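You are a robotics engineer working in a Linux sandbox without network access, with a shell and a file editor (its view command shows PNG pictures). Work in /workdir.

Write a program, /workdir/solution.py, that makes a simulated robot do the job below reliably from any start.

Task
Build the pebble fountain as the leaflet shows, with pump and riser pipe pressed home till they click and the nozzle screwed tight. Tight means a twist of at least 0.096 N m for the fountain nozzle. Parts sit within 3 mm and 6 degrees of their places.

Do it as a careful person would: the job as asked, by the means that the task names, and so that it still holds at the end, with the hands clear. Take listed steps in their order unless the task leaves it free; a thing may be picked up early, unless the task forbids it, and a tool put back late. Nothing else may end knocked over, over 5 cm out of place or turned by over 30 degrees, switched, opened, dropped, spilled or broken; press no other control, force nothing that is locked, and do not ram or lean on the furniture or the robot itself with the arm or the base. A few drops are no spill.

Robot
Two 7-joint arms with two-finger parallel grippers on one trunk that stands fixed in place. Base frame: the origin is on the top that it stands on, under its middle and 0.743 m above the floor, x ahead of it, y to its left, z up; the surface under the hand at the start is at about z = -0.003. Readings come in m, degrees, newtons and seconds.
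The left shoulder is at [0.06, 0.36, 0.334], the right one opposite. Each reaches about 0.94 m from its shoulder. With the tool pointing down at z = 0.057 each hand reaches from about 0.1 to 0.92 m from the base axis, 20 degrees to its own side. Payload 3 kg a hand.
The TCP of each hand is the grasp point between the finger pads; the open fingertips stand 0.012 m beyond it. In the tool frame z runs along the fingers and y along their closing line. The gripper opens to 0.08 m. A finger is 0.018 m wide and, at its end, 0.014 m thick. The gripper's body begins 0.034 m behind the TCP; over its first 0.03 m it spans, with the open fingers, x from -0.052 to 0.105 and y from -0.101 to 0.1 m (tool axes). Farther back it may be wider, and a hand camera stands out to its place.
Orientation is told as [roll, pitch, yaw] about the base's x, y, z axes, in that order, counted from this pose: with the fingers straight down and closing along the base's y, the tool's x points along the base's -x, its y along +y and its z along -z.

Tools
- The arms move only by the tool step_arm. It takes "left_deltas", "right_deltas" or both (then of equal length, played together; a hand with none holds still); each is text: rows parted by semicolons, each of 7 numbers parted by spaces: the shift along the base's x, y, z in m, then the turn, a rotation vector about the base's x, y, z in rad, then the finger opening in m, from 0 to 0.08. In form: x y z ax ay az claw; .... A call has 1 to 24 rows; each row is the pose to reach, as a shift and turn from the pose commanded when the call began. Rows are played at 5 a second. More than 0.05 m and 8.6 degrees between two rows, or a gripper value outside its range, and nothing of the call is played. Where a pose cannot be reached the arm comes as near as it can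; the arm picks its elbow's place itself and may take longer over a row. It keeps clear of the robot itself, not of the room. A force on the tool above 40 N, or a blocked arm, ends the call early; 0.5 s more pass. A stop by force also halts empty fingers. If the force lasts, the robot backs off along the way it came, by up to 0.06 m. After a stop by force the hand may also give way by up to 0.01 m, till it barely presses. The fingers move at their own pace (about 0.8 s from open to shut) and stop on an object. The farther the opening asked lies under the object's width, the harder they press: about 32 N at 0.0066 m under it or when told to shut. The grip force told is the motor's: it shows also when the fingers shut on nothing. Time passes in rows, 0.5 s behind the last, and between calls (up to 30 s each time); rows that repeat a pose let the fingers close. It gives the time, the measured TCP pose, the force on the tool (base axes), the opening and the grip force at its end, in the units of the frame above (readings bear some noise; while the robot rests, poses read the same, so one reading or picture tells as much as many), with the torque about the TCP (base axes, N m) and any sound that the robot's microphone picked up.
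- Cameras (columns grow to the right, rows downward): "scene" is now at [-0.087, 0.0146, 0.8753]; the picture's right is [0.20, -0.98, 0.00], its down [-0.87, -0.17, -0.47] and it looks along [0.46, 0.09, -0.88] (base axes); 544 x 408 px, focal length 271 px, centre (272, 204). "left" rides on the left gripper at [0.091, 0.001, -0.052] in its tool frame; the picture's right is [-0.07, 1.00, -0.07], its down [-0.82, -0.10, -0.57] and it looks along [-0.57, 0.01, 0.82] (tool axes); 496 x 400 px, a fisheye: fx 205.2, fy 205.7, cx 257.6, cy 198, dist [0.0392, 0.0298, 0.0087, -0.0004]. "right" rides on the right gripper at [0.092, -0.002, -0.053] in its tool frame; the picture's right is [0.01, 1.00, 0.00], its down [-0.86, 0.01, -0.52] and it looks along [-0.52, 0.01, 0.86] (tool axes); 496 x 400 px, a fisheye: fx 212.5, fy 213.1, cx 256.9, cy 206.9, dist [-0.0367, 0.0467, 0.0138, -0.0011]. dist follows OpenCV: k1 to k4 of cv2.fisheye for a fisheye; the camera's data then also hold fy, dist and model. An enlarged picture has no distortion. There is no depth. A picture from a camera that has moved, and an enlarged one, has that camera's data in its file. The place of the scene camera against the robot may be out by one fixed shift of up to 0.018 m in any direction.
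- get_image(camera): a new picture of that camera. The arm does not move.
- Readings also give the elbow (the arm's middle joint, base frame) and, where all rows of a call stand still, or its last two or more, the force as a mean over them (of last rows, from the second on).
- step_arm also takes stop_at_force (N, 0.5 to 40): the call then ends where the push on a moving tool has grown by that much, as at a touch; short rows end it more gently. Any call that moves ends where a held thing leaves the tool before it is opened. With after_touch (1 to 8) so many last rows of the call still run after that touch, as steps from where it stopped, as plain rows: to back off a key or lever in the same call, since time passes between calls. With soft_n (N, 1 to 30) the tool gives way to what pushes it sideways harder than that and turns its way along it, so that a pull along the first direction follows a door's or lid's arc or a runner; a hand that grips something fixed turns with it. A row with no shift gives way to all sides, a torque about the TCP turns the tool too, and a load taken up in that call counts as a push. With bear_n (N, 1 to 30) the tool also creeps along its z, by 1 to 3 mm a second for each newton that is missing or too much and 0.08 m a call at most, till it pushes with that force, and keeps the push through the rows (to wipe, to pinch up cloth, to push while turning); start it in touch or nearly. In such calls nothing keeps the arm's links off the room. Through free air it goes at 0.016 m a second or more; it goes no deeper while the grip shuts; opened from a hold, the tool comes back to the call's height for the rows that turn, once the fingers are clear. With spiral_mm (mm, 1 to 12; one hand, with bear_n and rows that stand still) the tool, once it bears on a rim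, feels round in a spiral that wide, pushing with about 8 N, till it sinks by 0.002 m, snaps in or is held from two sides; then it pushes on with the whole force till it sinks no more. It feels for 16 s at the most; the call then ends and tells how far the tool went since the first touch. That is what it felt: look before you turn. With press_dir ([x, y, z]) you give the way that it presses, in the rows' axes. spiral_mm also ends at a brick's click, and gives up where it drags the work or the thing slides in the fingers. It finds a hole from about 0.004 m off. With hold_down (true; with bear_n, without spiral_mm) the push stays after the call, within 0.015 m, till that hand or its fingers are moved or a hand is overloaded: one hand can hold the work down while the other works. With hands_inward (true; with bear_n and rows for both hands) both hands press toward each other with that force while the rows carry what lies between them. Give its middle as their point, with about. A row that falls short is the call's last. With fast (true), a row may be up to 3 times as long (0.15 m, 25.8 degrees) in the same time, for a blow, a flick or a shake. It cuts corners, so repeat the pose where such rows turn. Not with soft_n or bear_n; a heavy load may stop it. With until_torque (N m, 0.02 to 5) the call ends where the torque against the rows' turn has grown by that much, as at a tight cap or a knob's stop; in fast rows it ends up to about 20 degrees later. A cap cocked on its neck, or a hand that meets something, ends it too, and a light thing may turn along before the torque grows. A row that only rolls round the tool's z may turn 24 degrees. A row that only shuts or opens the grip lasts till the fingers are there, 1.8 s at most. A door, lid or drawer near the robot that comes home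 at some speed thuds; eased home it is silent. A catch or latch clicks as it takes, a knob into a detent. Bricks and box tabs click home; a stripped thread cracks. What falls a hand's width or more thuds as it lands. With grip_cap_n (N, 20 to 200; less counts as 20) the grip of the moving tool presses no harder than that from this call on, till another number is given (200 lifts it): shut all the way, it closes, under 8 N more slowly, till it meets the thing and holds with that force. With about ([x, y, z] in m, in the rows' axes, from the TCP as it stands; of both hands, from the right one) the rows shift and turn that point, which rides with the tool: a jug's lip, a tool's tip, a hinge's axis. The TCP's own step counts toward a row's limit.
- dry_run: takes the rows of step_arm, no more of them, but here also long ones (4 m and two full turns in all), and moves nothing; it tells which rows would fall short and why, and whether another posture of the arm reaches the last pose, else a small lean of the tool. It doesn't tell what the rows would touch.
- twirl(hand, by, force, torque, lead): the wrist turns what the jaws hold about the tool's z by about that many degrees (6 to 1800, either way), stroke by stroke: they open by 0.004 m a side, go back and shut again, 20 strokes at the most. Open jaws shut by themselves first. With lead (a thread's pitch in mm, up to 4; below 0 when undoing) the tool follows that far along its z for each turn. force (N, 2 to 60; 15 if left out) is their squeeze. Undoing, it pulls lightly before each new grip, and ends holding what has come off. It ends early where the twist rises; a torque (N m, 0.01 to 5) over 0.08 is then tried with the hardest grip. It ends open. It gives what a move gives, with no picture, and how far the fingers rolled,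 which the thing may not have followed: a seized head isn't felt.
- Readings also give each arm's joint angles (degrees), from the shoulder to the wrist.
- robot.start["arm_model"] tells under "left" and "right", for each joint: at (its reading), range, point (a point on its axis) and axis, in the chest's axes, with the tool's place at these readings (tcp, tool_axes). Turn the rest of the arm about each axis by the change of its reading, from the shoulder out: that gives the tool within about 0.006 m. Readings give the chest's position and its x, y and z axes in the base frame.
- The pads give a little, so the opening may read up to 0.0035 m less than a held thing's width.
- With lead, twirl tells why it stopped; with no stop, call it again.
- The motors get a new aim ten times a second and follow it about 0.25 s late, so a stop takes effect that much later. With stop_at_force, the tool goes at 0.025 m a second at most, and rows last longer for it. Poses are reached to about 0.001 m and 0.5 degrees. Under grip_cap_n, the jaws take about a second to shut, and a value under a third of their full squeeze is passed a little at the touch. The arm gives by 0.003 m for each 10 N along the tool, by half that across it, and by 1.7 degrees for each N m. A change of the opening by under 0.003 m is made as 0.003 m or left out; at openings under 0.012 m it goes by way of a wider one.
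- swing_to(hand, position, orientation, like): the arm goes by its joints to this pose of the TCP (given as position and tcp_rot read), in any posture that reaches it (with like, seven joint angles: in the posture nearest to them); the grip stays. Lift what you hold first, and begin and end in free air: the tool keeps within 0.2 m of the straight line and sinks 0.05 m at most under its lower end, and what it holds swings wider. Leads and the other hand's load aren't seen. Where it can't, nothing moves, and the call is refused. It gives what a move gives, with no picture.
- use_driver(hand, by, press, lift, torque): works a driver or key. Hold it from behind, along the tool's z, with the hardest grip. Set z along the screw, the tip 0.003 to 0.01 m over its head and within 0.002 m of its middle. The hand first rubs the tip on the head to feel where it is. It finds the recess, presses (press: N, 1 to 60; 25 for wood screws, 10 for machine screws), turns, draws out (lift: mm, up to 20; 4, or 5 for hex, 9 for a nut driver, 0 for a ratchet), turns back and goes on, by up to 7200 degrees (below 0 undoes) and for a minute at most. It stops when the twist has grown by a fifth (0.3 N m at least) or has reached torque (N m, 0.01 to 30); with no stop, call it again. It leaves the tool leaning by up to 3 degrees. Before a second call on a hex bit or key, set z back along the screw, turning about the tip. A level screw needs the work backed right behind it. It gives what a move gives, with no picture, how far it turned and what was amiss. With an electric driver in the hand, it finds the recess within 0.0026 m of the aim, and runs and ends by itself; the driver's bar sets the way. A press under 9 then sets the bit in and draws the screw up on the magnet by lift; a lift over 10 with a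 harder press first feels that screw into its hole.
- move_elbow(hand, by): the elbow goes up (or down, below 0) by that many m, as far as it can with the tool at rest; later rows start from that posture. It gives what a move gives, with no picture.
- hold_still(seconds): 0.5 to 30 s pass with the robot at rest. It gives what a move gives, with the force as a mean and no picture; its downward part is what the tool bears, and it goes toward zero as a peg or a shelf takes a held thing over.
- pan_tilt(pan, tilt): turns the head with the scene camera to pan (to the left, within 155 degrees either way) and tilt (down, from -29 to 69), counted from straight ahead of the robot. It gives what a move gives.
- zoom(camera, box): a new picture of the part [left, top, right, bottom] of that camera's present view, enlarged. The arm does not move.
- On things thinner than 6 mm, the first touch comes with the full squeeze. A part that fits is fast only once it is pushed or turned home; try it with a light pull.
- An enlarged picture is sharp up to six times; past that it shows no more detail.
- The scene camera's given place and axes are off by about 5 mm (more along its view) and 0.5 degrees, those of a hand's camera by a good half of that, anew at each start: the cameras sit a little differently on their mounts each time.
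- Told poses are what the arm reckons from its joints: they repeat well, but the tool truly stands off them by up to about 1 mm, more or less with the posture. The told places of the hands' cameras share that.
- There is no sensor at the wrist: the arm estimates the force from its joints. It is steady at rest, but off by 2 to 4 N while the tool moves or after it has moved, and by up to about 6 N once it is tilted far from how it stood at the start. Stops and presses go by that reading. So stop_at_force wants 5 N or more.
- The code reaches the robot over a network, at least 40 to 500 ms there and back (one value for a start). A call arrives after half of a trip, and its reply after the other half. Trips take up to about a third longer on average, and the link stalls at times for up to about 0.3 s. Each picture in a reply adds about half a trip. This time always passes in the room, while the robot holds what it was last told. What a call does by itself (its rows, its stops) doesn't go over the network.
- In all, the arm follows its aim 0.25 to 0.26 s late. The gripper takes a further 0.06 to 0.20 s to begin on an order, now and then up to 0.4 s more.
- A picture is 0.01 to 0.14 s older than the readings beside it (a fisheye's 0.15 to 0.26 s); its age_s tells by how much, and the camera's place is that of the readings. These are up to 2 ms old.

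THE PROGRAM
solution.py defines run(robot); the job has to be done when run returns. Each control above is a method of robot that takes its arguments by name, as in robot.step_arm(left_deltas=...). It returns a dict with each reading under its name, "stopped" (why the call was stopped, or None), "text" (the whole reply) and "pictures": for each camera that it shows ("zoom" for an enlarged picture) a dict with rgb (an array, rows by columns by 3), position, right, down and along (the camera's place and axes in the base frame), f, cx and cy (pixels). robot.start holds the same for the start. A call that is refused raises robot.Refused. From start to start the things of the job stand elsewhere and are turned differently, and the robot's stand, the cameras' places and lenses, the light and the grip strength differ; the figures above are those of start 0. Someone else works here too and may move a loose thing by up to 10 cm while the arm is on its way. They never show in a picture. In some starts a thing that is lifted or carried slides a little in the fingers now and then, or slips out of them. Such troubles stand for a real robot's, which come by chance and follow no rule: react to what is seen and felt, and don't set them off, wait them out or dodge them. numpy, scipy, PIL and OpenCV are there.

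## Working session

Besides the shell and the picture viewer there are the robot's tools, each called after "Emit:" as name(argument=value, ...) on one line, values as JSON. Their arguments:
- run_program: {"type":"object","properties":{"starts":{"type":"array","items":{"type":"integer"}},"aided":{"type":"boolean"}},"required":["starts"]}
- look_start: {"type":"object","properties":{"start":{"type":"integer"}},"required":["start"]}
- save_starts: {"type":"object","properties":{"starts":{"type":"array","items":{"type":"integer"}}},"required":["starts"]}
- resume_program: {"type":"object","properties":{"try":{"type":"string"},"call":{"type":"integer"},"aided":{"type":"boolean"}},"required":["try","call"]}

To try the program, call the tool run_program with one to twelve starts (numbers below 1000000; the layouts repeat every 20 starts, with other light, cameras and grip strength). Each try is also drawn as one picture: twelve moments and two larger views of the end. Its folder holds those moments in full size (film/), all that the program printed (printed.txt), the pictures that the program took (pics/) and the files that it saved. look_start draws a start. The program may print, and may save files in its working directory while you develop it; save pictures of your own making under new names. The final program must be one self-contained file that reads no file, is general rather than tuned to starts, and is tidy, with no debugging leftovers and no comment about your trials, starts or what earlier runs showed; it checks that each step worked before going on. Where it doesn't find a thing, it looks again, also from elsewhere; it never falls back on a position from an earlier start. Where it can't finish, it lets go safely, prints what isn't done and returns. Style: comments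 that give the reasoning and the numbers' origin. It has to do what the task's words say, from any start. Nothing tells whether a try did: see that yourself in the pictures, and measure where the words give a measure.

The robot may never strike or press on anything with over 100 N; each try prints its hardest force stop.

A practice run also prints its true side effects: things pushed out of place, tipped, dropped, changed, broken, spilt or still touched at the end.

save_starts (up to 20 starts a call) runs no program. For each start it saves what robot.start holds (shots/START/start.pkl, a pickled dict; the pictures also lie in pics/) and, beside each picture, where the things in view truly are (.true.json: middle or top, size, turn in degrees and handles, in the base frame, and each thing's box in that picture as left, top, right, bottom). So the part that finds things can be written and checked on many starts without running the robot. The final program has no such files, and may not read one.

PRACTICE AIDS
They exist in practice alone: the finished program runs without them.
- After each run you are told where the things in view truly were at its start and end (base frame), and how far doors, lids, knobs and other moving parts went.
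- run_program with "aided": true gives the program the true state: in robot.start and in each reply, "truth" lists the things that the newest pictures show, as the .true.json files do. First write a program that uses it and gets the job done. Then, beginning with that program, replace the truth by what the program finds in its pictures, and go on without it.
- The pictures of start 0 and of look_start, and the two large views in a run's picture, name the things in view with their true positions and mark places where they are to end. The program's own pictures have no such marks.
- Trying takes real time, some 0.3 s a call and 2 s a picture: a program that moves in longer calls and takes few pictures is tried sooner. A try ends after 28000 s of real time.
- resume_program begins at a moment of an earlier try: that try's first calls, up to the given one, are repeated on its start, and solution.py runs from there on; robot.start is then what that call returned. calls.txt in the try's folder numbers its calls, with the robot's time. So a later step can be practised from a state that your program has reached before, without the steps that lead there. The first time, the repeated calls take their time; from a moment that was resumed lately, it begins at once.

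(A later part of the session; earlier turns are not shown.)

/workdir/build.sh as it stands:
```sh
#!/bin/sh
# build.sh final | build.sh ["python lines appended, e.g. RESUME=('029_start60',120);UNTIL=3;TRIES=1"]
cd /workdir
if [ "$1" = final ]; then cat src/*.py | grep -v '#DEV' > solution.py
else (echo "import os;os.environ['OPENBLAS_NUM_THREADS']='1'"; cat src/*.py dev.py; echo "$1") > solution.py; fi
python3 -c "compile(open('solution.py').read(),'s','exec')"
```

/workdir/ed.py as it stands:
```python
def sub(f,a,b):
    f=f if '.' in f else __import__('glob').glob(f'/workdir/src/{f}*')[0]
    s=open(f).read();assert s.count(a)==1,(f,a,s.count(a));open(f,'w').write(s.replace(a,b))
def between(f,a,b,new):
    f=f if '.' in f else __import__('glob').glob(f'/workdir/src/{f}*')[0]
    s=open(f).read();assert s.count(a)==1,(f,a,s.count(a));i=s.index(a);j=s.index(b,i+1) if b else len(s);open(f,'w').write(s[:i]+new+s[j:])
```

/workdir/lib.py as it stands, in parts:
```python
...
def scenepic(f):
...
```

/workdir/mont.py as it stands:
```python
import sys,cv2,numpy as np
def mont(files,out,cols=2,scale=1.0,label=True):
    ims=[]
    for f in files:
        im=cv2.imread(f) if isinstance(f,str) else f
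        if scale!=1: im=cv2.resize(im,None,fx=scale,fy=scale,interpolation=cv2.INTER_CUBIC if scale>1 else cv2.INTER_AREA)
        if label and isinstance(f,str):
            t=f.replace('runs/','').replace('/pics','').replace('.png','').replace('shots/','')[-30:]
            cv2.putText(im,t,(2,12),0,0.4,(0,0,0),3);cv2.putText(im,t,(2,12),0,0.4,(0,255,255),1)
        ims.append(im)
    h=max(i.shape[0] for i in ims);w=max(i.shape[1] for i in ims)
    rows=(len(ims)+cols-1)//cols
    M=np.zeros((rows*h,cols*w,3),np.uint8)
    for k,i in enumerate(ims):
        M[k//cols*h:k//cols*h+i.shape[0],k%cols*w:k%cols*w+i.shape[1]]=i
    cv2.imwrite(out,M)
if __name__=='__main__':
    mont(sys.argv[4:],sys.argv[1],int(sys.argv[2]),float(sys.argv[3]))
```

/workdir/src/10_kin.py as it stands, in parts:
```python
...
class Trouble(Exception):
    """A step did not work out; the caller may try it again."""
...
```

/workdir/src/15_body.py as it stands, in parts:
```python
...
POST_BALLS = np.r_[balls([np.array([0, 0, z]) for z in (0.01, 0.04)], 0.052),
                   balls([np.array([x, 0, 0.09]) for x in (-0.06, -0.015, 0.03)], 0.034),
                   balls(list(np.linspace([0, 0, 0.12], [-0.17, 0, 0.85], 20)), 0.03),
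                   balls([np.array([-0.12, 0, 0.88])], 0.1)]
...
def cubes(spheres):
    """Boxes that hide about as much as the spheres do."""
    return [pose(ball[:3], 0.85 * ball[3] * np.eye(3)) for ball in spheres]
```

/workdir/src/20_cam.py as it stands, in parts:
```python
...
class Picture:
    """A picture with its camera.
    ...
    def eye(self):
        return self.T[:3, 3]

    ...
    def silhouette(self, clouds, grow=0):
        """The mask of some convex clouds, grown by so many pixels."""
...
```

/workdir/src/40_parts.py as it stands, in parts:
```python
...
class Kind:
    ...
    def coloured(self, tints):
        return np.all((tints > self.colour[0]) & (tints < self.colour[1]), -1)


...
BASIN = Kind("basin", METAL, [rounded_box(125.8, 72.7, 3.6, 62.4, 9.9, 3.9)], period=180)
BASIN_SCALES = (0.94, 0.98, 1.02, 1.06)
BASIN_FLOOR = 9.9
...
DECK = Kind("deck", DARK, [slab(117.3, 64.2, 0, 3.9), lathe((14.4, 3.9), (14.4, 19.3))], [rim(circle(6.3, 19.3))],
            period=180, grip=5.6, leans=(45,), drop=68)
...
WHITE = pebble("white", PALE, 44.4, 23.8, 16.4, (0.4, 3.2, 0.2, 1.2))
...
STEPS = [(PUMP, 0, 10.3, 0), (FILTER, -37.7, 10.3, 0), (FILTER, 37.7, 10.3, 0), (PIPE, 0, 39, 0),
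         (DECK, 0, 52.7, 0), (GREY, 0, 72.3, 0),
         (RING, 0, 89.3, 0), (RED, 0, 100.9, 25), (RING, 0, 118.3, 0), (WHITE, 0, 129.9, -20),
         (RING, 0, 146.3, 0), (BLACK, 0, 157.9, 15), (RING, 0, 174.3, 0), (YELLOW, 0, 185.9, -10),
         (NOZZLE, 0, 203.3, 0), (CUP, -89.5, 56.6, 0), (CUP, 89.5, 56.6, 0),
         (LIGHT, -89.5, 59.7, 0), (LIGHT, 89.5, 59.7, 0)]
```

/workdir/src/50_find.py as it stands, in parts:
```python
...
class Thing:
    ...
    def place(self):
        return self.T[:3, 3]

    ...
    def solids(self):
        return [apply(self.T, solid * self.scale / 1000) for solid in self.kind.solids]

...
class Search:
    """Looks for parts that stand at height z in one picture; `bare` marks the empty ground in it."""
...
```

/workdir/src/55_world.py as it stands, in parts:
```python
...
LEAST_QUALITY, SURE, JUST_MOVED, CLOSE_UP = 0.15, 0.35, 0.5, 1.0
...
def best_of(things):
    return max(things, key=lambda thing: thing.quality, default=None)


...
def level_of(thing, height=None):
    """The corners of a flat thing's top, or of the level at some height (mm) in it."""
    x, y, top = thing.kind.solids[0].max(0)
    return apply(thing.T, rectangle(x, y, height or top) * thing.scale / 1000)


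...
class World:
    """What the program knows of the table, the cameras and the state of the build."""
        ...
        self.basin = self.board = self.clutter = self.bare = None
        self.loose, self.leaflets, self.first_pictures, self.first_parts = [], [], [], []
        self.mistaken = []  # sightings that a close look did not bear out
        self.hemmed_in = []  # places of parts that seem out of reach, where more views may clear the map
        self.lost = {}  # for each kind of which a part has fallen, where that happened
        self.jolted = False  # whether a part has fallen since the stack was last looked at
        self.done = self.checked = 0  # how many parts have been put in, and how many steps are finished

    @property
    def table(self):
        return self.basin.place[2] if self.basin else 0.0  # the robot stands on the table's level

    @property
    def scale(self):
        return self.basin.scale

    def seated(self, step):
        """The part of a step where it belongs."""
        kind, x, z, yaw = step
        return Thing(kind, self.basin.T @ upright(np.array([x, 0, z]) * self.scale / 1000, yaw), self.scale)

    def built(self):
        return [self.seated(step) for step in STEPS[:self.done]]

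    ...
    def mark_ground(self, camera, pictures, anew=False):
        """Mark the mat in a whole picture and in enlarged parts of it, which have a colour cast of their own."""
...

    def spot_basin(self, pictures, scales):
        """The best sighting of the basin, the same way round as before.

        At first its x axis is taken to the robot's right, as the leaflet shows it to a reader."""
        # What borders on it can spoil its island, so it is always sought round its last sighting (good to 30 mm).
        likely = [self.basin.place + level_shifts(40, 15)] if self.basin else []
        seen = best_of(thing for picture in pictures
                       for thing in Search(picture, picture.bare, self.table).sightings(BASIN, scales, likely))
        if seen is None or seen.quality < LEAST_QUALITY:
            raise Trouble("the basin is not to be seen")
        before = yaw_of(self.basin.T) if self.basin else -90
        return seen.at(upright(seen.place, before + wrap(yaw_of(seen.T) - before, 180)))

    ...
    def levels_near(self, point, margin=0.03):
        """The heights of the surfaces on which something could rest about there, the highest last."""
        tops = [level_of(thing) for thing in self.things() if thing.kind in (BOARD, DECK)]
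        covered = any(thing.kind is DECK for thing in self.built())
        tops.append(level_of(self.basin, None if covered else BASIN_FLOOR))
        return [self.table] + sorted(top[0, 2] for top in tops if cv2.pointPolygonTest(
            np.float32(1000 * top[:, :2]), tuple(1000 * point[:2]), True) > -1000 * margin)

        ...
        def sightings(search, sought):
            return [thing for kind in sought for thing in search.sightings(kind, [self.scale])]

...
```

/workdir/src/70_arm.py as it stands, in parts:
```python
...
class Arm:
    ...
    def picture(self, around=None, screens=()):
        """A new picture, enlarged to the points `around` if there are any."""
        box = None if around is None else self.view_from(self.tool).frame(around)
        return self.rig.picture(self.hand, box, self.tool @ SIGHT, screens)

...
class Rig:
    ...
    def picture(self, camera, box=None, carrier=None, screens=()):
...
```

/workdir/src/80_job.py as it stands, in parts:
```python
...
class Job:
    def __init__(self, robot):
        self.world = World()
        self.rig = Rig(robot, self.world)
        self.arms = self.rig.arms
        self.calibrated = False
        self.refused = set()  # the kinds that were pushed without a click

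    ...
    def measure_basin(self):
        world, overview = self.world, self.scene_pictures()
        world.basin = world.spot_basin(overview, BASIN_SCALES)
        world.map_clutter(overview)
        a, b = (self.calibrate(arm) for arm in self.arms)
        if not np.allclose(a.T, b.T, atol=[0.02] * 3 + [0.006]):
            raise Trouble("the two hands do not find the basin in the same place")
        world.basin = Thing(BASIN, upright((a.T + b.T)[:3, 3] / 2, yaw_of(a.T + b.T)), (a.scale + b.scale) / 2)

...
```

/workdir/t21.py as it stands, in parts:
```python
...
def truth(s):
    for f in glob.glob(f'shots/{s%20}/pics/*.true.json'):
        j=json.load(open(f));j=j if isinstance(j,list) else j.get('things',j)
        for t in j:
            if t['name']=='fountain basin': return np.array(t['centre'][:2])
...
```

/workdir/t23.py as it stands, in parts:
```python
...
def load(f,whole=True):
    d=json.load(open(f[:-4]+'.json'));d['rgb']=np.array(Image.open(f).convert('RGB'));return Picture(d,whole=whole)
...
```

```bash
cd /workdir && cat > tmp/e.py <<'EOF'
exec(open('ed.py').read())
sub('55','''    def spot_basin(self, pictures, scales):
        """The best sighting of the basin, the same way round as before.

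        At first its x axis is taken to the robot's right, as the leaflet shows it to a reader."""
''','''    def spot_basin(self, pictures, scales, tried=()):
        """The best sighting of the basin, the same way round as before; places `tried` in vain count for less.

        At first its x axis is taken to the robot's right, as the leaflet shows it to a reader."""
        def merit(thing, picture):
            """The deck and some boards have much the same outline, but the open basin is nine tenths pale."""
            pale = WHITE.coloured(picture.tints[picture.silhouette(thing.solids())]) | self.covered
            return thing.quality * (0.5 + pale.sum() / (1 + len(pale))) * 0.8 ** sum(map(thing.clashes, tried))

''')
sub('55','''        seen = best_of(thing for picture in pictures
                       for thing in Search(picture, picture.bare, self.table).sightings(BASIN, scales, likely))
        if seen is None or seen.quality < LEAST_QUALITY:
            raise Trouble("the basin is not to be seen")
''','''        found = [(merit(thing, picture), thing) for picture in pictures
                 for thing in Search(picture, picture.bare, self.table).sightings(BASIN, scales, likely)
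                 if thing.quality > LEAST_QUALITY]
        if not found:
            raise Trouble("the basin is not to be seen")
        seen = max(found, key=first)[1]
''')
sub('55','''        covered = any(thing.kind is DECK for thing in self.built())
        tops.append(level_of(self.basin, None if covered else BASIN_FLOOR))
''','''        tops.append(level_of(self.basin, None if self.covered else BASIN_FLOOR))
''')
sub('55','''    def seated(self, step):
''','''    @property
    def covered(self):
        return any(step[0] is DECK for step in STEPS[:self.done])

    def seated(self, step):
''')
sub('80','''        world.basin = world.spot_basin(overview, BASIN_SCALES)
''','''        world.basin = world.spot_basin(overview, BASIN_SCALES, self.basins_tried)
        self.basins_tried.append(world.basin)
''')
sub('80','''        self.calibrated = False
        self.refused''','''        self.calibrated, self.basins_tried = False, []
        self.refused''')
EOF
python3 tmp/e.py && cat > t36.py <<'EOF'
exec(open('lib.py').read())
import warnings;warnings.simplefilter('error')
rows=pickle.load(open('tmp/basins.pkl','rb'));truth={r['s']%20:r['T'][:3,3] for r in rows if r['ok']};bad=0;hb=[];n=0
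for f,s in sorted({(r['f'],r['s']) for r in rows})+[(f,237) for f in sorted(glob.glob('runs/081_start237/pics/*_scene.png'))[1:]]:
    W=World();b=W.spot_basin([scenepic(f)],BASIN_SCALES);bad+=np.linalg.norm(b.place-truth[s%20])>.05
    hs=[g for g in sorted(glob.glob(os.path.dirname(f)+'/0[0-4][0-9]_left.png')+glob.glob(os.path.dirname(f)+'/0[0-4][0-9]_right.png')) if '000_' not in g][:2]
    for g in hs*(s!=237):
        d=json.load(open(g[:-3]+'json'));d['rgb']=cv2.imread(g)[:,:,::-1];W.basin=b
        h=W.spot_basin(W.mark_ground('left',[Picture(d,None,np.eye(4),cubes(POST_BALLS[:-1]),True)],True),BASIN_SCALES);n+=1
        if np.linalg.norm(h.place-truth[s%20])>.05: hb.append(g)
print('scene wrong',bad,'hand pictures',n,'wrong',hb)
W=World();p=scenepic(f);tried=[]
for k in range(8): tried.append(W.spot_basin([p],BASIN_SCALES,tried))
print([t.place[:2] for t in tried])
EOF
time ./py t36.py
```

```text
scene wrong 0 hand pictures 221 wrong ['runs/063_start180/pics/048_left.png']
[array([0.46, 0.13]), array([0.46, 0.13]), array([ 0.65, -0.12]), array([0.46, 0.13]), array([0.4 , 0.71]), array([ 0.65, -0.12]), array([0.46, 0.13]), array([0.4 , 0.71])]Exception ignored in: <_io.FileIO name='tmp/basins.pkl' mode='rb' closefd=True>
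Traceback (most recent call last):
  File "/workdir/t36.py", line 3, in <module>
    rows=pickle.load(open('tmp/basins.pkl','rb'));truth={r['s']%20:r['T'][:3,3] for r in rows if r['ok']};bad=0;hb=[];n=0
ResourceWarning: unclosed file <_io.BufferedReader name='tmp/basins.pkl'>
Exception ignored in: <_io.FileIO name='runs/074_start230/s79.pkl' mode='rb' closefd=True>
Traceback (most recent call last):
  File "<string>", line 128, in scenepic
ResourceWarning: unclosed file <_io.BufferedReader name='runs/074_start230/s79.pkl'>
Exception ignored in: <_io.FileIO name='runs/030_start60/pics/007_scene.json' mode='rb' closefd=True>
Traceback (most recent call last):
  File "<string>", line 131, in scenepic
ResourceWarning: unclosed file <_io.TextIOWrapper name='runs/030_start60/pics/007_scene.json' mode='r' encoding='UTF-8'>
Exception ignored in: <_io.FileIO name='runs/030_start60/pics/022_left.json' mode='rb' closefd=True>
Traceback (most recent call last):
  File "/workdir/t36.py", line 8, in <module>
    d=json.load(open(g[:-3]+'json'));d['rgb']=cv2.imread(g)[:,:,::-1];W.basin=b
ResourceWarning: unclosed file <_io.TextIOWrapper name='runs/030_start60/pics/022_left.json' mode='r' encoding='UTF-8'>
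Exception ignored in: <_io.FileIO name='runs/033_start61/pics/007_scene.json' mode='rb' closefd=True>
Traceback (most recent call last):
  File "<string>", line 131, in scenepic
ResourceWarning: unclosed file <_io.TextIOWrapper name='runs/033_start61/pics/007_scene.json' mode='r' encoding='UTF-8'>
Exception ignored in: <_io.FileIO name='runs/033_start61/pics/022_left.json' mode='rb' closefd=True>
Traceback (most recent call last):
  File "/workdir/t36.py", line 8, in <module>
    d=json.load(open(g[:-3]+'json'));d['rgb']=cv2.imread(g)[:,:,::-1];W.basin=b
ResourceWarning: unclosed file <_io.TextIOWrapper name='runs/033_start61/pics/022_left.json' mode='r' encoding='UTF-8'>
Exception ignored in: <_io.FileIO name='runs/033_start62/pics/007_scene.json' mode='rb' closefd=True>
Traceback (most recent call last):
  File "<string>", line 131, in scenepic
ResourceWarning: unclosed file <_io.TextIOWrapper name='runs/033_start62/pics/007_scene.json' mode='r' encoding='UTF-8'>
Exception ignored in: <_io.FileIO name='runs/033_start62/pics/024_left.json' mode='rb' closefd=True>
Traceback (most recent call last):
  File "/workdir/t36.py", line 8, in <module>
    d=json.load(open(g[:-3]+'json'));d['rgb']=cv2.imread(g)[:,:,::-1];W.basin=b
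ResourceWarning: unclosed file <_io.TextIOWrapper name='runs/033_start62/pics/024_left.json' mode='r' encoding='UTF-8'>
Exception ignored in: <_io.FileIO name='runs/033_start63/pics/008_scene.json' mode='rb' closefd=True>
Traceback (most recent call last):
  File "<string>", line 131, in scenepic
ResourceWarning: unclosed file <_io.TextIOWrapper name='runs/033_start63/pics/008_scene.json' mode='r' encoding='UTF-8'>
Exception ignored in: <_io.FileIO name='runs/033_start63/pics/025_left.json' mode='rb' closefd=True>
Traceback (most recent call last):
  File "/workdir/t36.py", line 8, in <module>
    d=json.load(open(g[:-3]+'json'));d['rgb']=cv2.imread(g)[:,:,::-1];W.basin=b
ResourceWarning: unclosed file <_io.TextIOWrapper name='runs/033_start63/pics/025_left.json' mode='r' encoding='UTF-8'>
Exception ignored in: <_io.FileIO name='runs/033_start63/pics/049_right.json' mode='rb' closefd=True>
Traceback (most recent call last):
  File "/workdir/t36.py", line 8, in <module>
    d=json.load(open(g[:-3]+'json'));d['rgb']=cv2.imread(g)[:,:,::-1];W.basin=b
ResourceWarning: unclosed file <_io.TextIOWrapper name='runs/033_start63/pics/049_right.json' mode='r' encoding='UTF-8'>
Exception ignored in: <_io.FileIO name='runs/033_start64/pics/007_scene.json' mode='rb' closefd=True>
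Traceback (most recent call last):
  File "<string>", line 131, in scenepic
ResourceWarning: unclosed file <_io.TextIOWrapper name='runs/033_start64/pics/007_scene.json' mode='r' encoding='UTF-8'>
Exception ignored in: <_io.FileIO name='runs/033_start64/pics/022_left.json' mode='rb' closefd=True>
Traceback (most recent call last):
  File "/workdir/t36.py", line 8, in <module>
    d=json.load(open(g[:-3]+'json'));d['rgb']=cv2.imread(g)[:,:,::-1];W.basin=b
ResourceWarning: unclosed file <_io.TextIOWrapper name='runs/033_start64/pics/022_left.json' mode='r' encoding='UTF-8'>
Exception ignored in: <_io.FileIO name='runs/033_start64/pics/048_right.json' mode='rb' closefd=True>
Traceback (most recent call last):
  File "/workdir/t36.py", line 8, in <module>
    d=json.load(open(g[:-3]+'json'));d['rgb']=cv2.imread(g)[:,:,::-1];W.basin=b
ResourceWarning: unclosed file <_io.TextIOWrapper name='runs/033_start64/pics/048_right.json' mode='r' encoding='UTF-8'>
Exception ignored in: <_io.FileIO name='runs/033_start65/pics/007_scene.json' mode='rb' closefd=True>
Traceback (most recent call last):
  File "<string>", line 131, in scenepic
ResourceWarning: unclosed file <_io.TextIOWrapper name='runs/033_start65/pics/007_scene.json' mode='r' encoding='UTF-8'>
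Exception ignored in: <_io.FileIO name='runs/033_start65/pics/022_left.json' mode='rb' closefd=True>
Traceback (most recent call last):
  File "/workdir/t36.py", line 8, in <module>
    d=json.load(open(g[:-3]+'json'));d['rgb']=cv2.imread(g)[:,:,::-1];W.basin=b
ResourceWarning: unclosed file <_io.TextIOWrapper name='runs/033_start65/pics/022_left.json' mode='r' encoding='UTF-8'>
Exception ignored in: <_io.FileIO name='runs/038_start67/pics/007_scene.json' mode='rb' closefd=True>
Traceback (most recent call last):
  File "<string>", line 131, in scenepic
ResourceWarning: unclosed file <_io.TextIOWrapper name='runs/038_start67/pics/007_scene.json' mode='r' encoding='UTF-8'>
Exception ignored in: <_io.FileIO name='runs/038_start67/pics/022_left.json' mode='rb' closefd=True>
Traceback (most recent call last):
  File "/workdir/t36.py", line 8, in <module>
    d=json.load(open(g[:-3]+'json'));d['rgb']=cv2.imread(g)[:,:,::-1];W.basin=b
ResourceWarning: unclosed file <_io.TextIOWrapper name='runs/038_start67/pics/022_left.json' mode='r' encoding='UTF-8'>
Exception ignored in: <_io.FileIO name='runs/038_start68/pics/007_scene.json' mode='rb' closefd=True>
Traceback (most recent call last):
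  File "<string>", line 131, in scenepic
ResourceWarning: unclosed file <_io.TextIOWrapper name='runs/038_start68/pics/007_scene.json' mode='r' encoding='UTF-8'>
Exception ignored in: <_io.FileIO name='runs/038_start68/pics/024_left.json' mode='rb' closefd=True>
Traceback (most recent call last):
  File "/workdir/t36.py", line 8, in <module>
    d=json.load(open(g[:-3]+'json'));d['rgb']=cv2.imread(g)[:,:,::-1];W.basin=b
ResourceWarning: unclosed file <_io.TextIOWrapper name='runs/038_start68/pics/024_left.json' mode='r' encoding='UTF-8'>
Exception ignored in: <_io.FileIO name='runs/039_start66/pics/007_scene.json' mode='rb' closefd=True>
Traceback (most recent call last):
  File "<string>", line 131, in scenepic
ResourceWarning: unclosed file <_io.TextIOWrapper name='runs/039_start66/pics/007_scene.json' mode='r' encoding='UTF-8'>
Exception ignored in: <_io.FileIO name='runs/039_start66/pics/013_left.json' mode='rb' closefd=True>
Traceback (most recent call last):
  File "/workdir/t36.py", line 8, in <module>
    d=json.load(open(g[:-3]+'json'));d['rgb']=cv2.imread(g)[:,:,::-1];W.basin=b
ResourceWarning: unclosed file <_io.TextIOWrapper name='runs/039_start66/pics/013_left.json' mode='r' encoding='UTF-8'>
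Exception ignored in: <_io.FileIO name='runs/039_start66/pics/040_right.json' mode='rb' closefd=True>
Traceback (most recent call last):
  File "/workdir/t36.py", line 8, in <module>
    d=json.load(open(g[:-3]+'json'));d['rgb']=cv2.imread(g)[:,:,::-1];W.basin=b
ResourceWarning: unclosed file <_io.TextIOWrapper name='runs/039_start66/pics/040_right.json' mode='r' encoding='UTF-8'>
Exception ignored in: <_io.FileIO name='runs/039_start69/pics/007_scene.json' mode='rb' closefd=True>
Traceback (most recent call last):
  File "<string>", line 131, in scenepic
ResourceWarning: unclosed file <_io.TextIOWrapper name='runs/039_start69/pics/007_scene.json' mode='r' encoding='UTF-8'>
Exception ignored in: <_io.FileIO name='runs/039_start69/pics/015_left.json' mode='rb' closefd=True>
Traceback (most recent call last):
  File "/workdir/t36.py", line 8, in <module>
    d=json.load(open(g[:-3]+'json'));d['rgb']=cv2.imread(g)[:,:,::-1];W.basin=b
ResourceWarning: unclosed file <_io.TextIOWrapper name='runs/039_start69/pics/015_left.json' mode='r' encoding='UTF-8'>
Exception ignored in: <_io.FileIO name='runs/039_start69/pics/048_right.json' mode='rb' closefd=True>
Traceback (most recent call last):
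  File "/workdir/t36.py", line 8, in <module>
    d=json.load(open(g[:-3]+'json'));d['rgb']=cv2.imread(g)[:,:,::-1];W.basin=b
ResourceWarning: unclosed file <_io.TextIOWrapper name='runs/039_start69/pics/048_right.json' mode='r' encoding='UTF-8'>
Exception ignored in: <_io.FileIO name='runs/039_start70/pics/007_scene.json' mode='rb' closefd=True>
Traceback (most recent call last):
  File "<string>", line 131, in scenepic
ResourceWarning: unclosed file <_io.TextIOWrapper name='runs/039_start70/pics/007_scene.json' mode='r' encoding='UTF-8'>
Exception ignored in: <_io.FileIO name='runs/039_start70/pics/014_left.json' mode='rb' closefd=True>
Traceback (most recent call last):
  File "/workdir/t36.py", line 8, in <module>
    d=json.load(open(g[:-3]+'json'));d['rgb']=cv2.imread(g)[:,:,::-1];W.basin=b
ResourceWarning: unclosed file <_io.TextIOWrapper name='runs/039_start70/pics/014_left.json' mode='r' encoding='UTF-8'>
Exception ignored in: <_io.FileIO name='runs/039_start70/pics/036_right.json' mode='rb' closefd=True>
Traceback (most recent call last):
  File "/workdir/t36.py", line 8, in <module>
    d=json.load(open(g[:-3]+'json'));d['rgb']=cv2.imread(g)[:,:,::-1];W.basin=b
ResourceWarning: unclosed file <_io.TextIOWrapper name='runs/039_start70/pics/036_right.json' mode='r' encoding='UTF-8'>
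Exception ignored in: <_io.FileIO name='runs/040_start74/pics/007_scene.json' mode='rb' closefd=True>
Traceback (most recent call last):
  File "<string>", line 131, in scenepic
ResourceWarning: unclosed file <_io.TextIOWrapper name='runs/040_start74/pics/007_scene.json' mode='r' encoding='UTF-8'>
Exception ignored in: <_io.FileIO name='runs/040_start74/pics/014_left.json' mode='rb' closefd=True>
Traceback (most recent call last):
  File "/workdir/t36.py", line 8, in <module>
    d=json.load(open(g[:-3]+'json'));d['rgb']=cv2.imread(g)[:,:,::-1];W.basin=b
ResourceWarning: unclosed file <_io.TextIOWrapper name='runs/040_start74/pics/014_left.json' mode='r' encoding='UTF-8'>
Exception ignored in: <_io.FileIO name='runs/040_start74/pics/045_right.json' mode='rb' closefd=True>
Traceback (most recent call last):
  File "/workdir/t36.py", line 8, in <module>
    d=json.load(open(g[:-3]+'json'));d['rgb']=cv2.imread(g)[:,:,::-1];W.basin=b
ResourceWarning: unclosed file <_io.TextIOWrapper name='runs/040_start74/pics/045_right.json' mode='r' encoding='UTF-8'>
Exception ignored in: <_io.FileIO name='runs/040_start76/pics/008_scene.json' mode='rb' closefd=True>
Traceback (most recent call last):
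  File "<string>", line 131, in scenepic
ResourceWarning: unclosed file <_io.TextIOWrapper name='runs/040_start76/pics/008_scene.json' mode='r' encoding='UTF-8'>
Exception ignored in: <_io.FileIO name='runs/040_start76/pics/016_left.json' mode='rb' closefd=True>
Traceback (most recent call last):
  File "/workdir/t36.py", line 8, in <module>
    d=json.load(open(g[:-3]+'json'));d['rgb']=cv2.imread(g)[:,:,::-1];W.basin=b
ResourceWarning: unclosed file <_io.TextIOWrapper name='runs/040_start76/pics/016_left.json' mode='r' encoding='UTF-8'>
Exception ignored in: <_io.FileIO name='runs/040_start76/pics/044_right.json' mode='rb' closefd=True>
Traceback (most recent call last):
  File "/workdir/t36.py", line 8, in <module>
    d=json.load(open(g[:-3]+'json'));d['rgb']=cv2.imread(g)[:,:,::-1];W.basin=b
ResourceWarning: unclosed file <_io.TextIOWrapper name='runs/040_start76/pics/044_right.json' mode='r' encoding='UTF-8'>
Exception ignored in: <_io.FileIO name='runs/042_start71/pics/008_scene.json' mode='rb' closefd=True>
Traceback (most recent call last):
  File "<string>", line 131, in scenepic
ResourceWarning: unclosed file <_io.TextIOWrapper name='runs/042_start71/pics/008_scene.json' mode='r' encoding='UTF-8'>
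Exception ignored in: <_io.FileIO name='runs/042_start71/pics/015_left.json' mode='rb' closefd=True>
Traceback (most recent call last):
  File "/workdir/t36.py", line 8, in <module>
    d=json.load(open(g[:-3]+'json'));d['rgb']=cv2.imread(g)[:,:,::-1];W.basin=b
ResourceWarning: unclosed file <_io.TextIOWrapper name='runs/042_start71/pics/015_left.json' mode='r' encoding='UTF-8'>
Exception ignored in: <_io.FileIO name='runs/042_start71/pics/044_right.json' mode='rb' closefd=True>
Traceback (most recent call last):
  File "/workdir/t36.py", line 8, in <module>
    d=json.load(open(g[:-3]+'json'));d['rgb']=cv2.imread(g)[:,:,::-1];W.basin=b
ResourceWarning: unclosed file <_io.TextIOWrapper name='runs/042_start71/pics/044_right.json' mode='r' encoding='UTF-8'>
Exception ignored in: <_io.FileIO name='runs/042_start73/pics/007_scene.json' mode='rb' closefd=True>
Traceback (most recent call last):
  File "<string>", line 131, in scenepic
ResourceWarning: unclosed file <_io.TextIOWrapper name='runs/042_start73/pics/007_scene.json' mode='r' encoding='UTF-8'>
Exception ignored in: <_io.FileIO name='runs/042_start73/pics/014_left.json' mode='rb' closefd=True>
Traceback (most recent call last):
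  File "/workdir/t36.py", line 8, in <module>
    d=json.load(open(g[:-3]+'json'));d['rgb']=cv2.imread(g)[:,:,::-1];W.basin=b
ResourceWarning: unclosed file <_io.TextIOWrapper name='runs/042_start73/pics/014_left.json' mode='r' encoding='UTF-8'>
Exception ignored in: <_io.FileIO name='runs/042_start73/pics/043_right.json' mode='rb' closefd=True>
Traceback (most recent call last):
  File "/workdir/t36.py", line 8, in <module>
    d=json.load(open(g[:-3]+'json'));d['rgb']=cv2.imread(g)[:,:,::-1];W.basin=b
ResourceWarning: unclosed file <_io.TextIOWrapper name='runs/042_start73/pics/043_right.json' mode='r' encoding='UTF-8'>
Exception ignored in: <_io.FileIO name='runs/042_start75/pics/008_scene.json' mode='rb' closefd=True>
Traceback (most recent call last):
  File "<string>", line 131, in scenepic
ResourceWarning: unclosed file <_io.TextIOWrapper name='runs/042_start75/pics/008_scene.json' mode='r' encoding='UTF-8'>
Exception ignored in: <_io.FileIO name='runs/042_start75/pics/015_left.json' mode='rb' closefd=True>
Traceback (most recent call last):
  File "/workdir/t36.py", line 8, in <module>
    d=json.load(open(g[:-3]+'json'));d['rgb']=cv2.imread(g)[:,:,::-1];W.basin=b
ResourceWarning: unclosed file <_io.TextIOWrapper name='runs/042_start75/pics/015_left.json' mode='r' encoding='UTF-8'>
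< truncated lines 199-1496 >
...on'));d['rgb']=cv2.imread(g)[:,:,::-1];W.basin=b
ResourceWarning: unclosed file <_io.TextIOWrapper name='runs/074_start230/pics/013_left.json' mode='r' encoding='UTF-8'>
Exception ignored in: <_io.FileIO name='runs/074_start230/pics/041_right.json' mode='rb' closefd=True>
Traceback (most recent call last):
  File "/workdir/t36.py", line 8, in <module>
    d=json.load(open(g[:-3]+'json'));d['rgb']=cv2.imread(g)[:,:,::-1];W.basin=b
ResourceWarning: unclosed file <_io.TextIOWrapper name='runs/074_start230/pics/041_right.json' mode='r' encoding='UTF-8'>
Exception ignored in: <_io.FileIO name='runs/078_start210/pics/007_scene.json' mode='rb' closefd=True>
Traceback (most recent call last):
  File "<string>", line 131, in scenepic
ResourceWarning: unclosed file <_io.TextIOWrapper name='runs/078_start210/pics/007_scene.json' mode='r' encoding='UTF-8'>
Exception ignored in: <_io.FileIO name='runs/078_start210/pics/014_left.json' mode='rb' closefd=True>
Traceback (most recent call last):
  File "/workdir/t36.py", line 8, in <module>
    d=json.load(open(g[:-3]+'json'));d['rgb']=cv2.imread(g)[:,:,::-1];W.basin=b
ResourceWarning: unclosed file <_io.TextIOWrapper name='runs/078_start210/pics/014_left.json' mode='r' encoding='UTF-8'>
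Exception ignored in: <_io.FileIO name='runs/078_start210/pics/044_right.json' mode='rb' closefd=True>
Traceback (most recent call last):
  File "/workdir/t36.py", line 8, in <module>
    d=json.load(open(g[:-3]+'json'));d['rgb']=cv2.imread(g)[:,:,::-1];W.basin=b
ResourceWarning: unclosed file <_io.TextIOWrapper name='runs/078_start210/pics/044_right.json' mode='r' encoding='UTF-8'>
Exception ignored in: <_io.FileIO name='runs/079_start207/pics/007_scene.json' mode='rb' closefd=True>
Traceback (most recent call last):
  File "<string>", line 131, in scenepic
ResourceWarning: unclosed file <_io.TextIOWrapper name='runs/079_start207/pics/007_scene.json' mode='r' encoding='UTF-8'>
Exception ignored in: <_io.FileIO name='runs/079_start207/pics/015_left.json' mode='rb' closefd=True>
Traceback (most recent call last):
  File "/workdir/t36.py", line 8, in <module>
    d=json.load(open(g[:-3]+'json'));d['rgb']=cv2.imread(g)[:,:,::-1];W.basin=b
ResourceWarning: unclosed file <_io.TextIOWrapper name='runs/079_start207/pics/015_left.json' mode='r' encoding='UTF-8'>
Exception ignored in: <_io.FileIO name='runs/079_start207/pics/044_right.json' mode='rb' closefd=True>
Traceback (most recent call last):
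  File "/workdir/t36.py", line 8, in <module>
    d=json.load(open(g[:-3]+'json'));d['rgb']=cv2.imread(g)[:,:,::-1];W.basin=b
ResourceWarning: unclosed file <_io.TextIOWrapper name='runs/079_start207/pics/044_right.json' mode='r' encoding='UTF-8'>
Exception ignored in: <_io.FileIO name='runs/079_start208/pics/007_scene.json' mode='rb' closefd=True>
Traceback (most recent call last):
  File "<string>", line 131, in scenepic
ResourceWarning: unclosed file <_io.TextIOWrapper name='runs/079_start208/pics/007_scene.json' mode='r' encoding='UTF-8'>
Exception ignored in: <_io.FileIO name='runs/079_start208/pics/014_left.json' mode='rb' closefd=True>
Traceback (most recent call last):
  File "/workdir/t36.py", line 8, in <module>
    d=json.load(open(g[:-3]+'json'));d['rgb']=cv2.imread(g)[:,:,::-1];W.basin=b
ResourceWarning: unclosed file <_io.TextIOWrapper name='runs/079_start208/pics/014_left.json' mode='r' encoding='UTF-8'>
Exception ignored in: <_io.FileIO name='runs/079_start208/pics/044_right.json' mode='rb' closefd=True>
Traceback (most recent call last):
  File "/workdir/t36.py", line 8, in <module>
    d=json.load(open(g[:-3]+'json'));d['rgb']=cv2.imread(g)[:,:,::-1];W.basin=b
ResourceWarning: unclosed file <_io.TextIOWrapper name='runs/079_start208/pics/044_right.json' mode='r' encoding='UTF-8'>
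Exception ignored in: <_io.FileIO name='runs/080_start204/pics/007_scene.json' mode='rb' closefd=True>
Traceback (most recent call last):
  File "<string>", line 131, in scenepic
ResourceWarning: unclosed file <_io.TextIOWrapper name='runs/080_start204/pics/007_scene.json' mode='r' encoding='UTF-8'>
Exception ignored in: <_io.FileIO name='runs/080_start204/pics/014_left.json' mode='rb' closefd=True>
Traceback (most recent call last):
  File "/workdir/t36.py", line 8, in <module>
    d=json.load(open(g[:-3]+'json'));d['rgb']=cv2.imread(g)[:,:,::-1];W.basin=b
ResourceWarning: unclosed file <_io.TextIOWrapper name='runs/080_start204/pics/014_left.json' mode='r' encoding='UTF-8'>
Exception ignored in: <_io.FileIO name='runs/080_start204/pics/042_right.json' mode='rb' closefd=True>
Traceback (most recent call last):
  File "/workdir/t36.py", line 8, in <module>
    d=json.load(open(g[:-3]+'json'));d['rgb']=cv2.imread(g)[:,:,::-1];W.basin=b
ResourceWarning: unclosed file <_io.TextIOWrapper name='runs/080_start204/pics/042_right.json' mode='r' encoding='UTF-8'>
Exception ignored in: <_io.FileIO name='runs/080_start209/pics/007_scene.json' mode='rb' closefd=True>
Traceback (most recent call last):
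  File "<string>", line 131, in scenepic
ResourceWarning: unclosed file <_io.TextIOWrapper name='runs/080_start209/pics/007_scene.json' mode='r' encoding='UTF-8'>
Exception ignored in: <_io.FileIO name='runs/080_start209/pics/015_left.json' mode='rb' closefd=True>
Traceback (most recent call last):
  File "/workdir/t36.py", line 8, in <module>
    d=json.load(open(g[:-3]+'json'));d['rgb']=cv2.imread(g)[:,:,::-1];W.basin=b
ResourceWarning: unclosed file <_io.TextIOWrapper name='runs/080_start209/pics/015_left.json' mode='r' encoding='UTF-8'>
Exception ignored in: <_io.FileIO name='runs/080_start209/pics/048_right.json' mode='rb' closefd=True>
Traceback (most recent call last):
  File "/workdir/t36.py", line 8, in <module>
    d=json.load(open(g[:-3]+'json'));d['rgb']=cv2.imread(g)[:,:,::-1];W.basin=b
ResourceWarning: unclosed file <_io.TextIOWrapper name='runs/080_start209/pics/048_right.json' mode='r' encoding='UTF-8'>
Exception ignored in: <_io.FileIO name='runs/080_start211/pics/007_scene.json' mode='rb' closefd=True>
Traceback (most recent call last):
  File "<string>", line 131, in scenepic
ResourceWarning: unclosed file <_io.TextIOWrapper name='runs/080_start211/pics/007_scene.json' mode='r' encoding='UTF-8'>
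Exception ignored in: <_io.FileIO name='runs/080_start211/pics/015_left.json' mode='rb' closefd=True>
Traceback (most recent call last):
  File "/workdir/t36.py", line 8, in <module>
    d=json.load(open(g[:-3]+'json'));d['rgb']=cv2.imread(g)[:,:,::-1];W.basin=b
ResourceWarning: unclosed file <_io.TextIOWrapper name='runs/080_start211/pics/015_left.json' mode='r' encoding='UTF-8'>
Exception ignored in: <_io.FileIO name='runs/080_start213/pics/007_scene.json' mode='rb' closefd=True>
Traceback (most recent call last):
  File "<string>", line 131, in scenepic
ResourceWarning: unclosed file <_io.TextIOWrapper name='runs/080_start213/pics/007_scene.json' mode='r' encoding='UTF-8'>
Exception ignored in: <_io.FileIO name='runs/080_start213/pics/014_left.json' mode='rb' closefd=True>
Traceback (most recent call last):
  File "/workdir/t36.py", line 8, in <module>
    d=json.load(open(g[:-3]+'json'));d['rgb']=cv2.imread(g)[:,:,::-1];W.basin=b
ResourceWarning: unclosed file <_io.TextIOWrapper name='runs/080_start213/pics/014_left.json' mode='r' encoding='UTF-8'>
Exception ignored in: <_io.FileIO name='runs/080_start213/pics/042_right.json' mode='rb' closefd=True>
Traceback (most recent call last):
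  File "/workdir/t36.py", line 8, in <module>
    d=json.load(open(g[:-3]+'json'));d['rgb']=cv2.imread(g)[:,:,::-1];W.basin=b
ResourceWarning: unclosed file <_io.TextIOWrapper name='runs/080_start213/pics/042_right.json' mode='r' encoding='UTF-8'>
Exception ignored in: <_io.FileIO name='runs/081_start233/pics/007_scene.json' mode='rb' closefd=True>
Traceback (most recent call last):
  File "<string>", line 131, in scenepic
ResourceWarning: unclosed file <_io.TextIOWrapper name='runs/081_start233/pics/007_scene.json' mode='r' encoding='UTF-8'>
Exception ignored in: <_io.FileIO name='runs/081_start233/pics/014_left.json' mode='rb' closefd=True>
Traceback (most recent call last):
  File "/workdir/t36.py", line 8, in <module>
    d=json.load(open(g[:-3]+'json'));d['rgb']=cv2.imread(g)[:,:,::-1];W.basin=b
ResourceWarning: unclosed file <_io.TextIOWrapper name='runs/081_start233/pics/014_left.json' mode='r' encoding='UTF-8'>
Exception ignored in: <_io.FileIO name='runs/081_start233/pics/046_right.json' mode='rb' closefd=True>
Traceback (most recent call last):
  File "/workdir/t36.py", line 8, in <module>
    d=json.load(open(g[:-3]+'json'));d['rgb']=cv2.imread(g)[:,:,::-1];W.basin=b
ResourceWarning: unclosed file <_io.TextIOWrapper name='runs/081_start233/pics/046_right.json' mode='r' encoding='UTF-8'>
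Exception ignored in: <_io.FileIO name='runs/081_start234/pics/007_scene.json' mode='rb' closefd=True>
Traceback (most recent call last):
  File "<string>", line 131, in scenepic
ResourceWarning: unclosed file <_io.TextIOWrapper name='runs/081_start234/pics/007_scene.json' mode='r' encoding='UTF-8'>
Exception ignored in: <_io.FileIO name='runs/081_start234/pics/014_left.json' mode='rb' closefd=True>
Traceback (most recent call last):
  File "/workdir/t36.py", line 8, in <module>
    d=json.load(open(g[:-3]+'json'));d['rgb']=cv2.imread(g)[:,:,::-1];W.basin=b
ResourceWarning: unclosed file <_io.TextIOWrapper name='runs/081_start234/pics/014_left.json' mode='r' encoding='UTF-8'>
Exception ignored in: <_io.FileIO name='runs/081_start235/pics/008_scene.json' mode='rb' closefd=True>
Traceback (most recent call last):
  File "<string>", line 131, in scenepic
ResourceWarning: unclosed file <_io.TextIOWrapper name='runs/081_start235/pics/008_scene.json' mode='r' encoding='UTF-8'>
Exception ignored in: <_io.FileIO name='runs/081_start235/pics/015_left.json' mode='rb' closefd=True>
Traceback (most recent call last):
  File "/workdir/t36.py", line 8, in <module>
    d=json.load(open(g[:-3]+'json'));d['rgb']=cv2.imread(g)[:,:,::-1];W.basin=b
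ResourceWarning: unclosed file <_io.TextIOWrapper name='runs/081_start235/pics/015_left.json' mode='r' encoding='UTF-8'>
Exception ignored in: <_io.FileIO name='runs/081_start235/pics/044_right.json' mode='rb' closefd=True>
Traceback (most recent call last):
  File "/workdir/t36.py", line 8, in <module>
    d=json.load(open(g[:-3]+'json'));d['rgb']=cv2.imread(g)[:,:,::-1];W.basin=b
ResourceWarning: unclosed file <_io.TextIOWrapper name='runs/081_start235/pics/044_right.json' mode='r' encoding='UTF-8'>
Exception ignored in: <_io.FileIO name='runs/081_start236/pics/007_scene.json' mode='rb' closefd=True>
Traceback (most recent call last):
  File "<string>", line 131, in scenepic
ResourceWarning: unclosed file <_io.TextIOWrapper name='runs/081_start236/pics/007_scene.json' mode='r' encoding='UTF-8'>
Exception ignored in: <_io.FileIO name='runs/081_start236/pics/015_left.json' mode='rb' closefd=True>
Traceback (most recent call last):
  File "/workdir/t36.py", line 8, in <module>
    d=json.load(open(g[:-3]+'json'));d['rgb']=cv2.imread(g)[:,:,::-1];W.basin=b
ResourceWarning: unclosed file <_io.TextIOWrapper name='runs/081_start236/pics/015_left.json' mode='r' encoding='UTF-8'>
Exception ignored in: <_io.FileIO name='runs/081_start236/pics/046_right.json' mode='rb' closefd=True>
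Traceback (most recent call last):
  File "/workdir/t36.py", line 8, in <module>
    d=json.load(open(g[:-3]+'json'));d['rgb']=cv2.imread(g)[:,:,::-1];W.basin=b
ResourceWarning: unclosed file <_io.TextIOWrapper name='runs/081_start236/pics/046_right.json' mode='r' encoding='UTF-8'>
Exception ignored in: <_io.FileIO name='runs/081_start237/pics/007_scene.json' mode='rb' closefd=True>
Traceback (most recent call last):
  File "<string>", line 131, in scenepic
ResourceWarning: unclosed file <_io.TextIOWrapper name='runs/081_start237/pics/007_scene.json' mode='r' encoding='UTF-8'>
Exception ignored in: <_io.FileIO name='runs/081_start237/pics/007_scene.json' mode='rb' closefd=True>
Traceback (most recent call last):
  File "<string>", line 131, in scenepic
ResourceWarning: unclosed file <_io.TextIOWrapper name='runs/081_start237/pics/007_scene.json' mode='r' encoding='UTF-8'>
Exception ignored in: <_io.FileIO name='runs/081_start237/pics/037_scene.json' mode='rb' closefd=True>
Traceback (most recent call last):
  File "<string>", line 131, in scenepic
ResourceWarning: unclosed file <_io.TextIOWrapper name='runs/081_start237/pics/037_scene.json' mode='r' encoding='UTF-8'>
Exception ignored in: <_io.FileIO name='runs/081_start237/pics/039_scene.json' mode='rb' closefd=True>
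Traceback (most recent call last):
  File "<string>", line 131, in scenepic
ResourceWarning: unclosed file <_io.TextIOWrapper name='runs/081_start237/pics/039_scene.json' mode='r' encoding='UTF-8'>
Exception ignored in: <_io.FileIO name='runs/081_start237/pics/051_scene.json' mode='rb' closefd=True>
Traceback (most recent call last):
  File "<string>", line 131, in scenepic
ResourceWarning: unclosed file <_io.TextIOWrapper name='runs/081_start237/pics/051_scene.json' mode='r' encoding='UTF-8'>
Exception ignored in: <_io.FileIO name='runs/081_start237/pics/074_scene.json' mode='rb' closefd=True>
Traceback (most recent call last):
  File "<string>", line 131, in scenepic
ResourceWarning: unclosed file <_io.TextIOWrapper name='runs/081_start237/pics/074_scene.json' mode='r' encoding='UTF-8'>
Exception ignored in: <_io.FileIO name='runs/081_start237/pics/091_scene.json' mode='rb' closefd=True>
Traceback (most recent call last):
  File "<string>", line 131, in scenepic
ResourceWarning: unclosed file <_io.TextIOWrapper name='runs/081_start237/pics/091_scene.json' mode='r' encoding='UTF-8'>
Exception ignored in: <_io.FileIO name='runs/081_start237/pics/093_scene.json' mode='rb' closefd=True>
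Traceback (most recent call last):
  File "<string>", line 131, in scenepic
ResourceWarning: unclosed file <_io.TextIOWrapper name='runs/081_start237/pics/093_scene.json' mode='r' encoding='UTF-8'>
Exception ignored in: <_io.FileIO name='runs/081_start237/pics/111_scene.json' mode='rb' closefd=True>
Traceback (most recent call last):
  File "<string>", line 131, in scenepic
ResourceWarning: unclosed file <_io.TextIOWrapper name='runs/081_start237/pics/111_scene.json' mode='r' encoding='UTF-8'>
Exception ignored in: <_io.FileIO name='runs/081_start237/pics/111_scene.json' mode='rb' closefd=True>
Traceback (most recent call last):
  File "<string>", line 131, in scenepic
ResourceWarning: unclosed file <_io.TextIOWrapper name='runs/081_start237/pics/111_scene.json' mode='r' encoding='UTF-8'>
Exception ignored in: <_io.FileIO name='/dev/null' mode='wb' closefd=True>
ResourceWarning: unclosed file <_io.TextIOWrapper name='/dev/null' mode='w' encoding='UTF-8'>

real	3m41.498s
user	3m39.282s
sys	0m2.016s
```

```bash
cd /workdir && ./build.sh final && cp solution.py final_v5.py && cp -r src src.bak11 && awk 'length>120' solution.py | wc -l && grep -n "#DEV\|LOG" solution.py | head; md5sum solution.py; wc -l solution.py; diff final_v4.py final_v5.py
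```

```text
0
d247ea753cf19051aa3ffae68806c0c9  solution.py
2853 solution.py
1236a1237,1240
>     @property
>     def covered(self):
>         return any(step[0] is DECK for step in STEPS[:self.done])
> 
1280,1281c1284,1285
<     def spot_basin(self, pictures, scales):
<         """The best sighting of the basin, the same way round as before.
---
>     def spot_basin(self, pictures, scales, tried=()):
>         """The best sighting of the basin, the same way round as before; places `tried` in vain count for less.
1283a1288,1292
>         def merit(thing, picture):
>             """The deck and some boards have much the same outline, but the open basin is nine tenths pale."""
>             pale = WHITE.coloured(picture.tints[picture.silhouette(thing.solids())]) | self.covered
>             return thing.quality * (0.5 + pale.sum() / (1 + len(pale))) * 0.8 ** sum(map(thing.clashes, tried))
> 
1286,1288c1295,1298
<         seen = best_of(thing for picture in pictures
<                        for thing in Search(picture, picture.bare, self.table).sightings(BASIN, scales, likely))
<         if seen is None or seen.quality < LEAST_QUALITY:
---
>         found = [(merit(thing, picture), thing) for picture in pictures
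>                  for thing in Search(picture, picture.bare, self.table).sightings(BASIN, scales, likely)
>                  if thing.quality > LEAST_QUALITY]
>         if not found:
1289a1300
>         seen = max(found, key=first)[1]
1398,1399c1409
<         covered = any(thing.kind is DECK for thing in self.built())
<         tops.append(level_of(self.basin, None if covered else BASIN_FLOOR))
---
>         tops.append(level_of(self.basin, None if self.covered else BASIN_FLOOR))
2207c2217
<         self.calibrated = False
---
>         self.calibrated, self.basins_tried = False, []
2287c2297,2298
<         world.basin = world.spot_basin(overview, BASIN_SCALES)
---
>         world.basin = world.spot_basin(overview, BASIN_SCALES, self.basins_tried)
>         self.basins_tried.append(world.basin)
```

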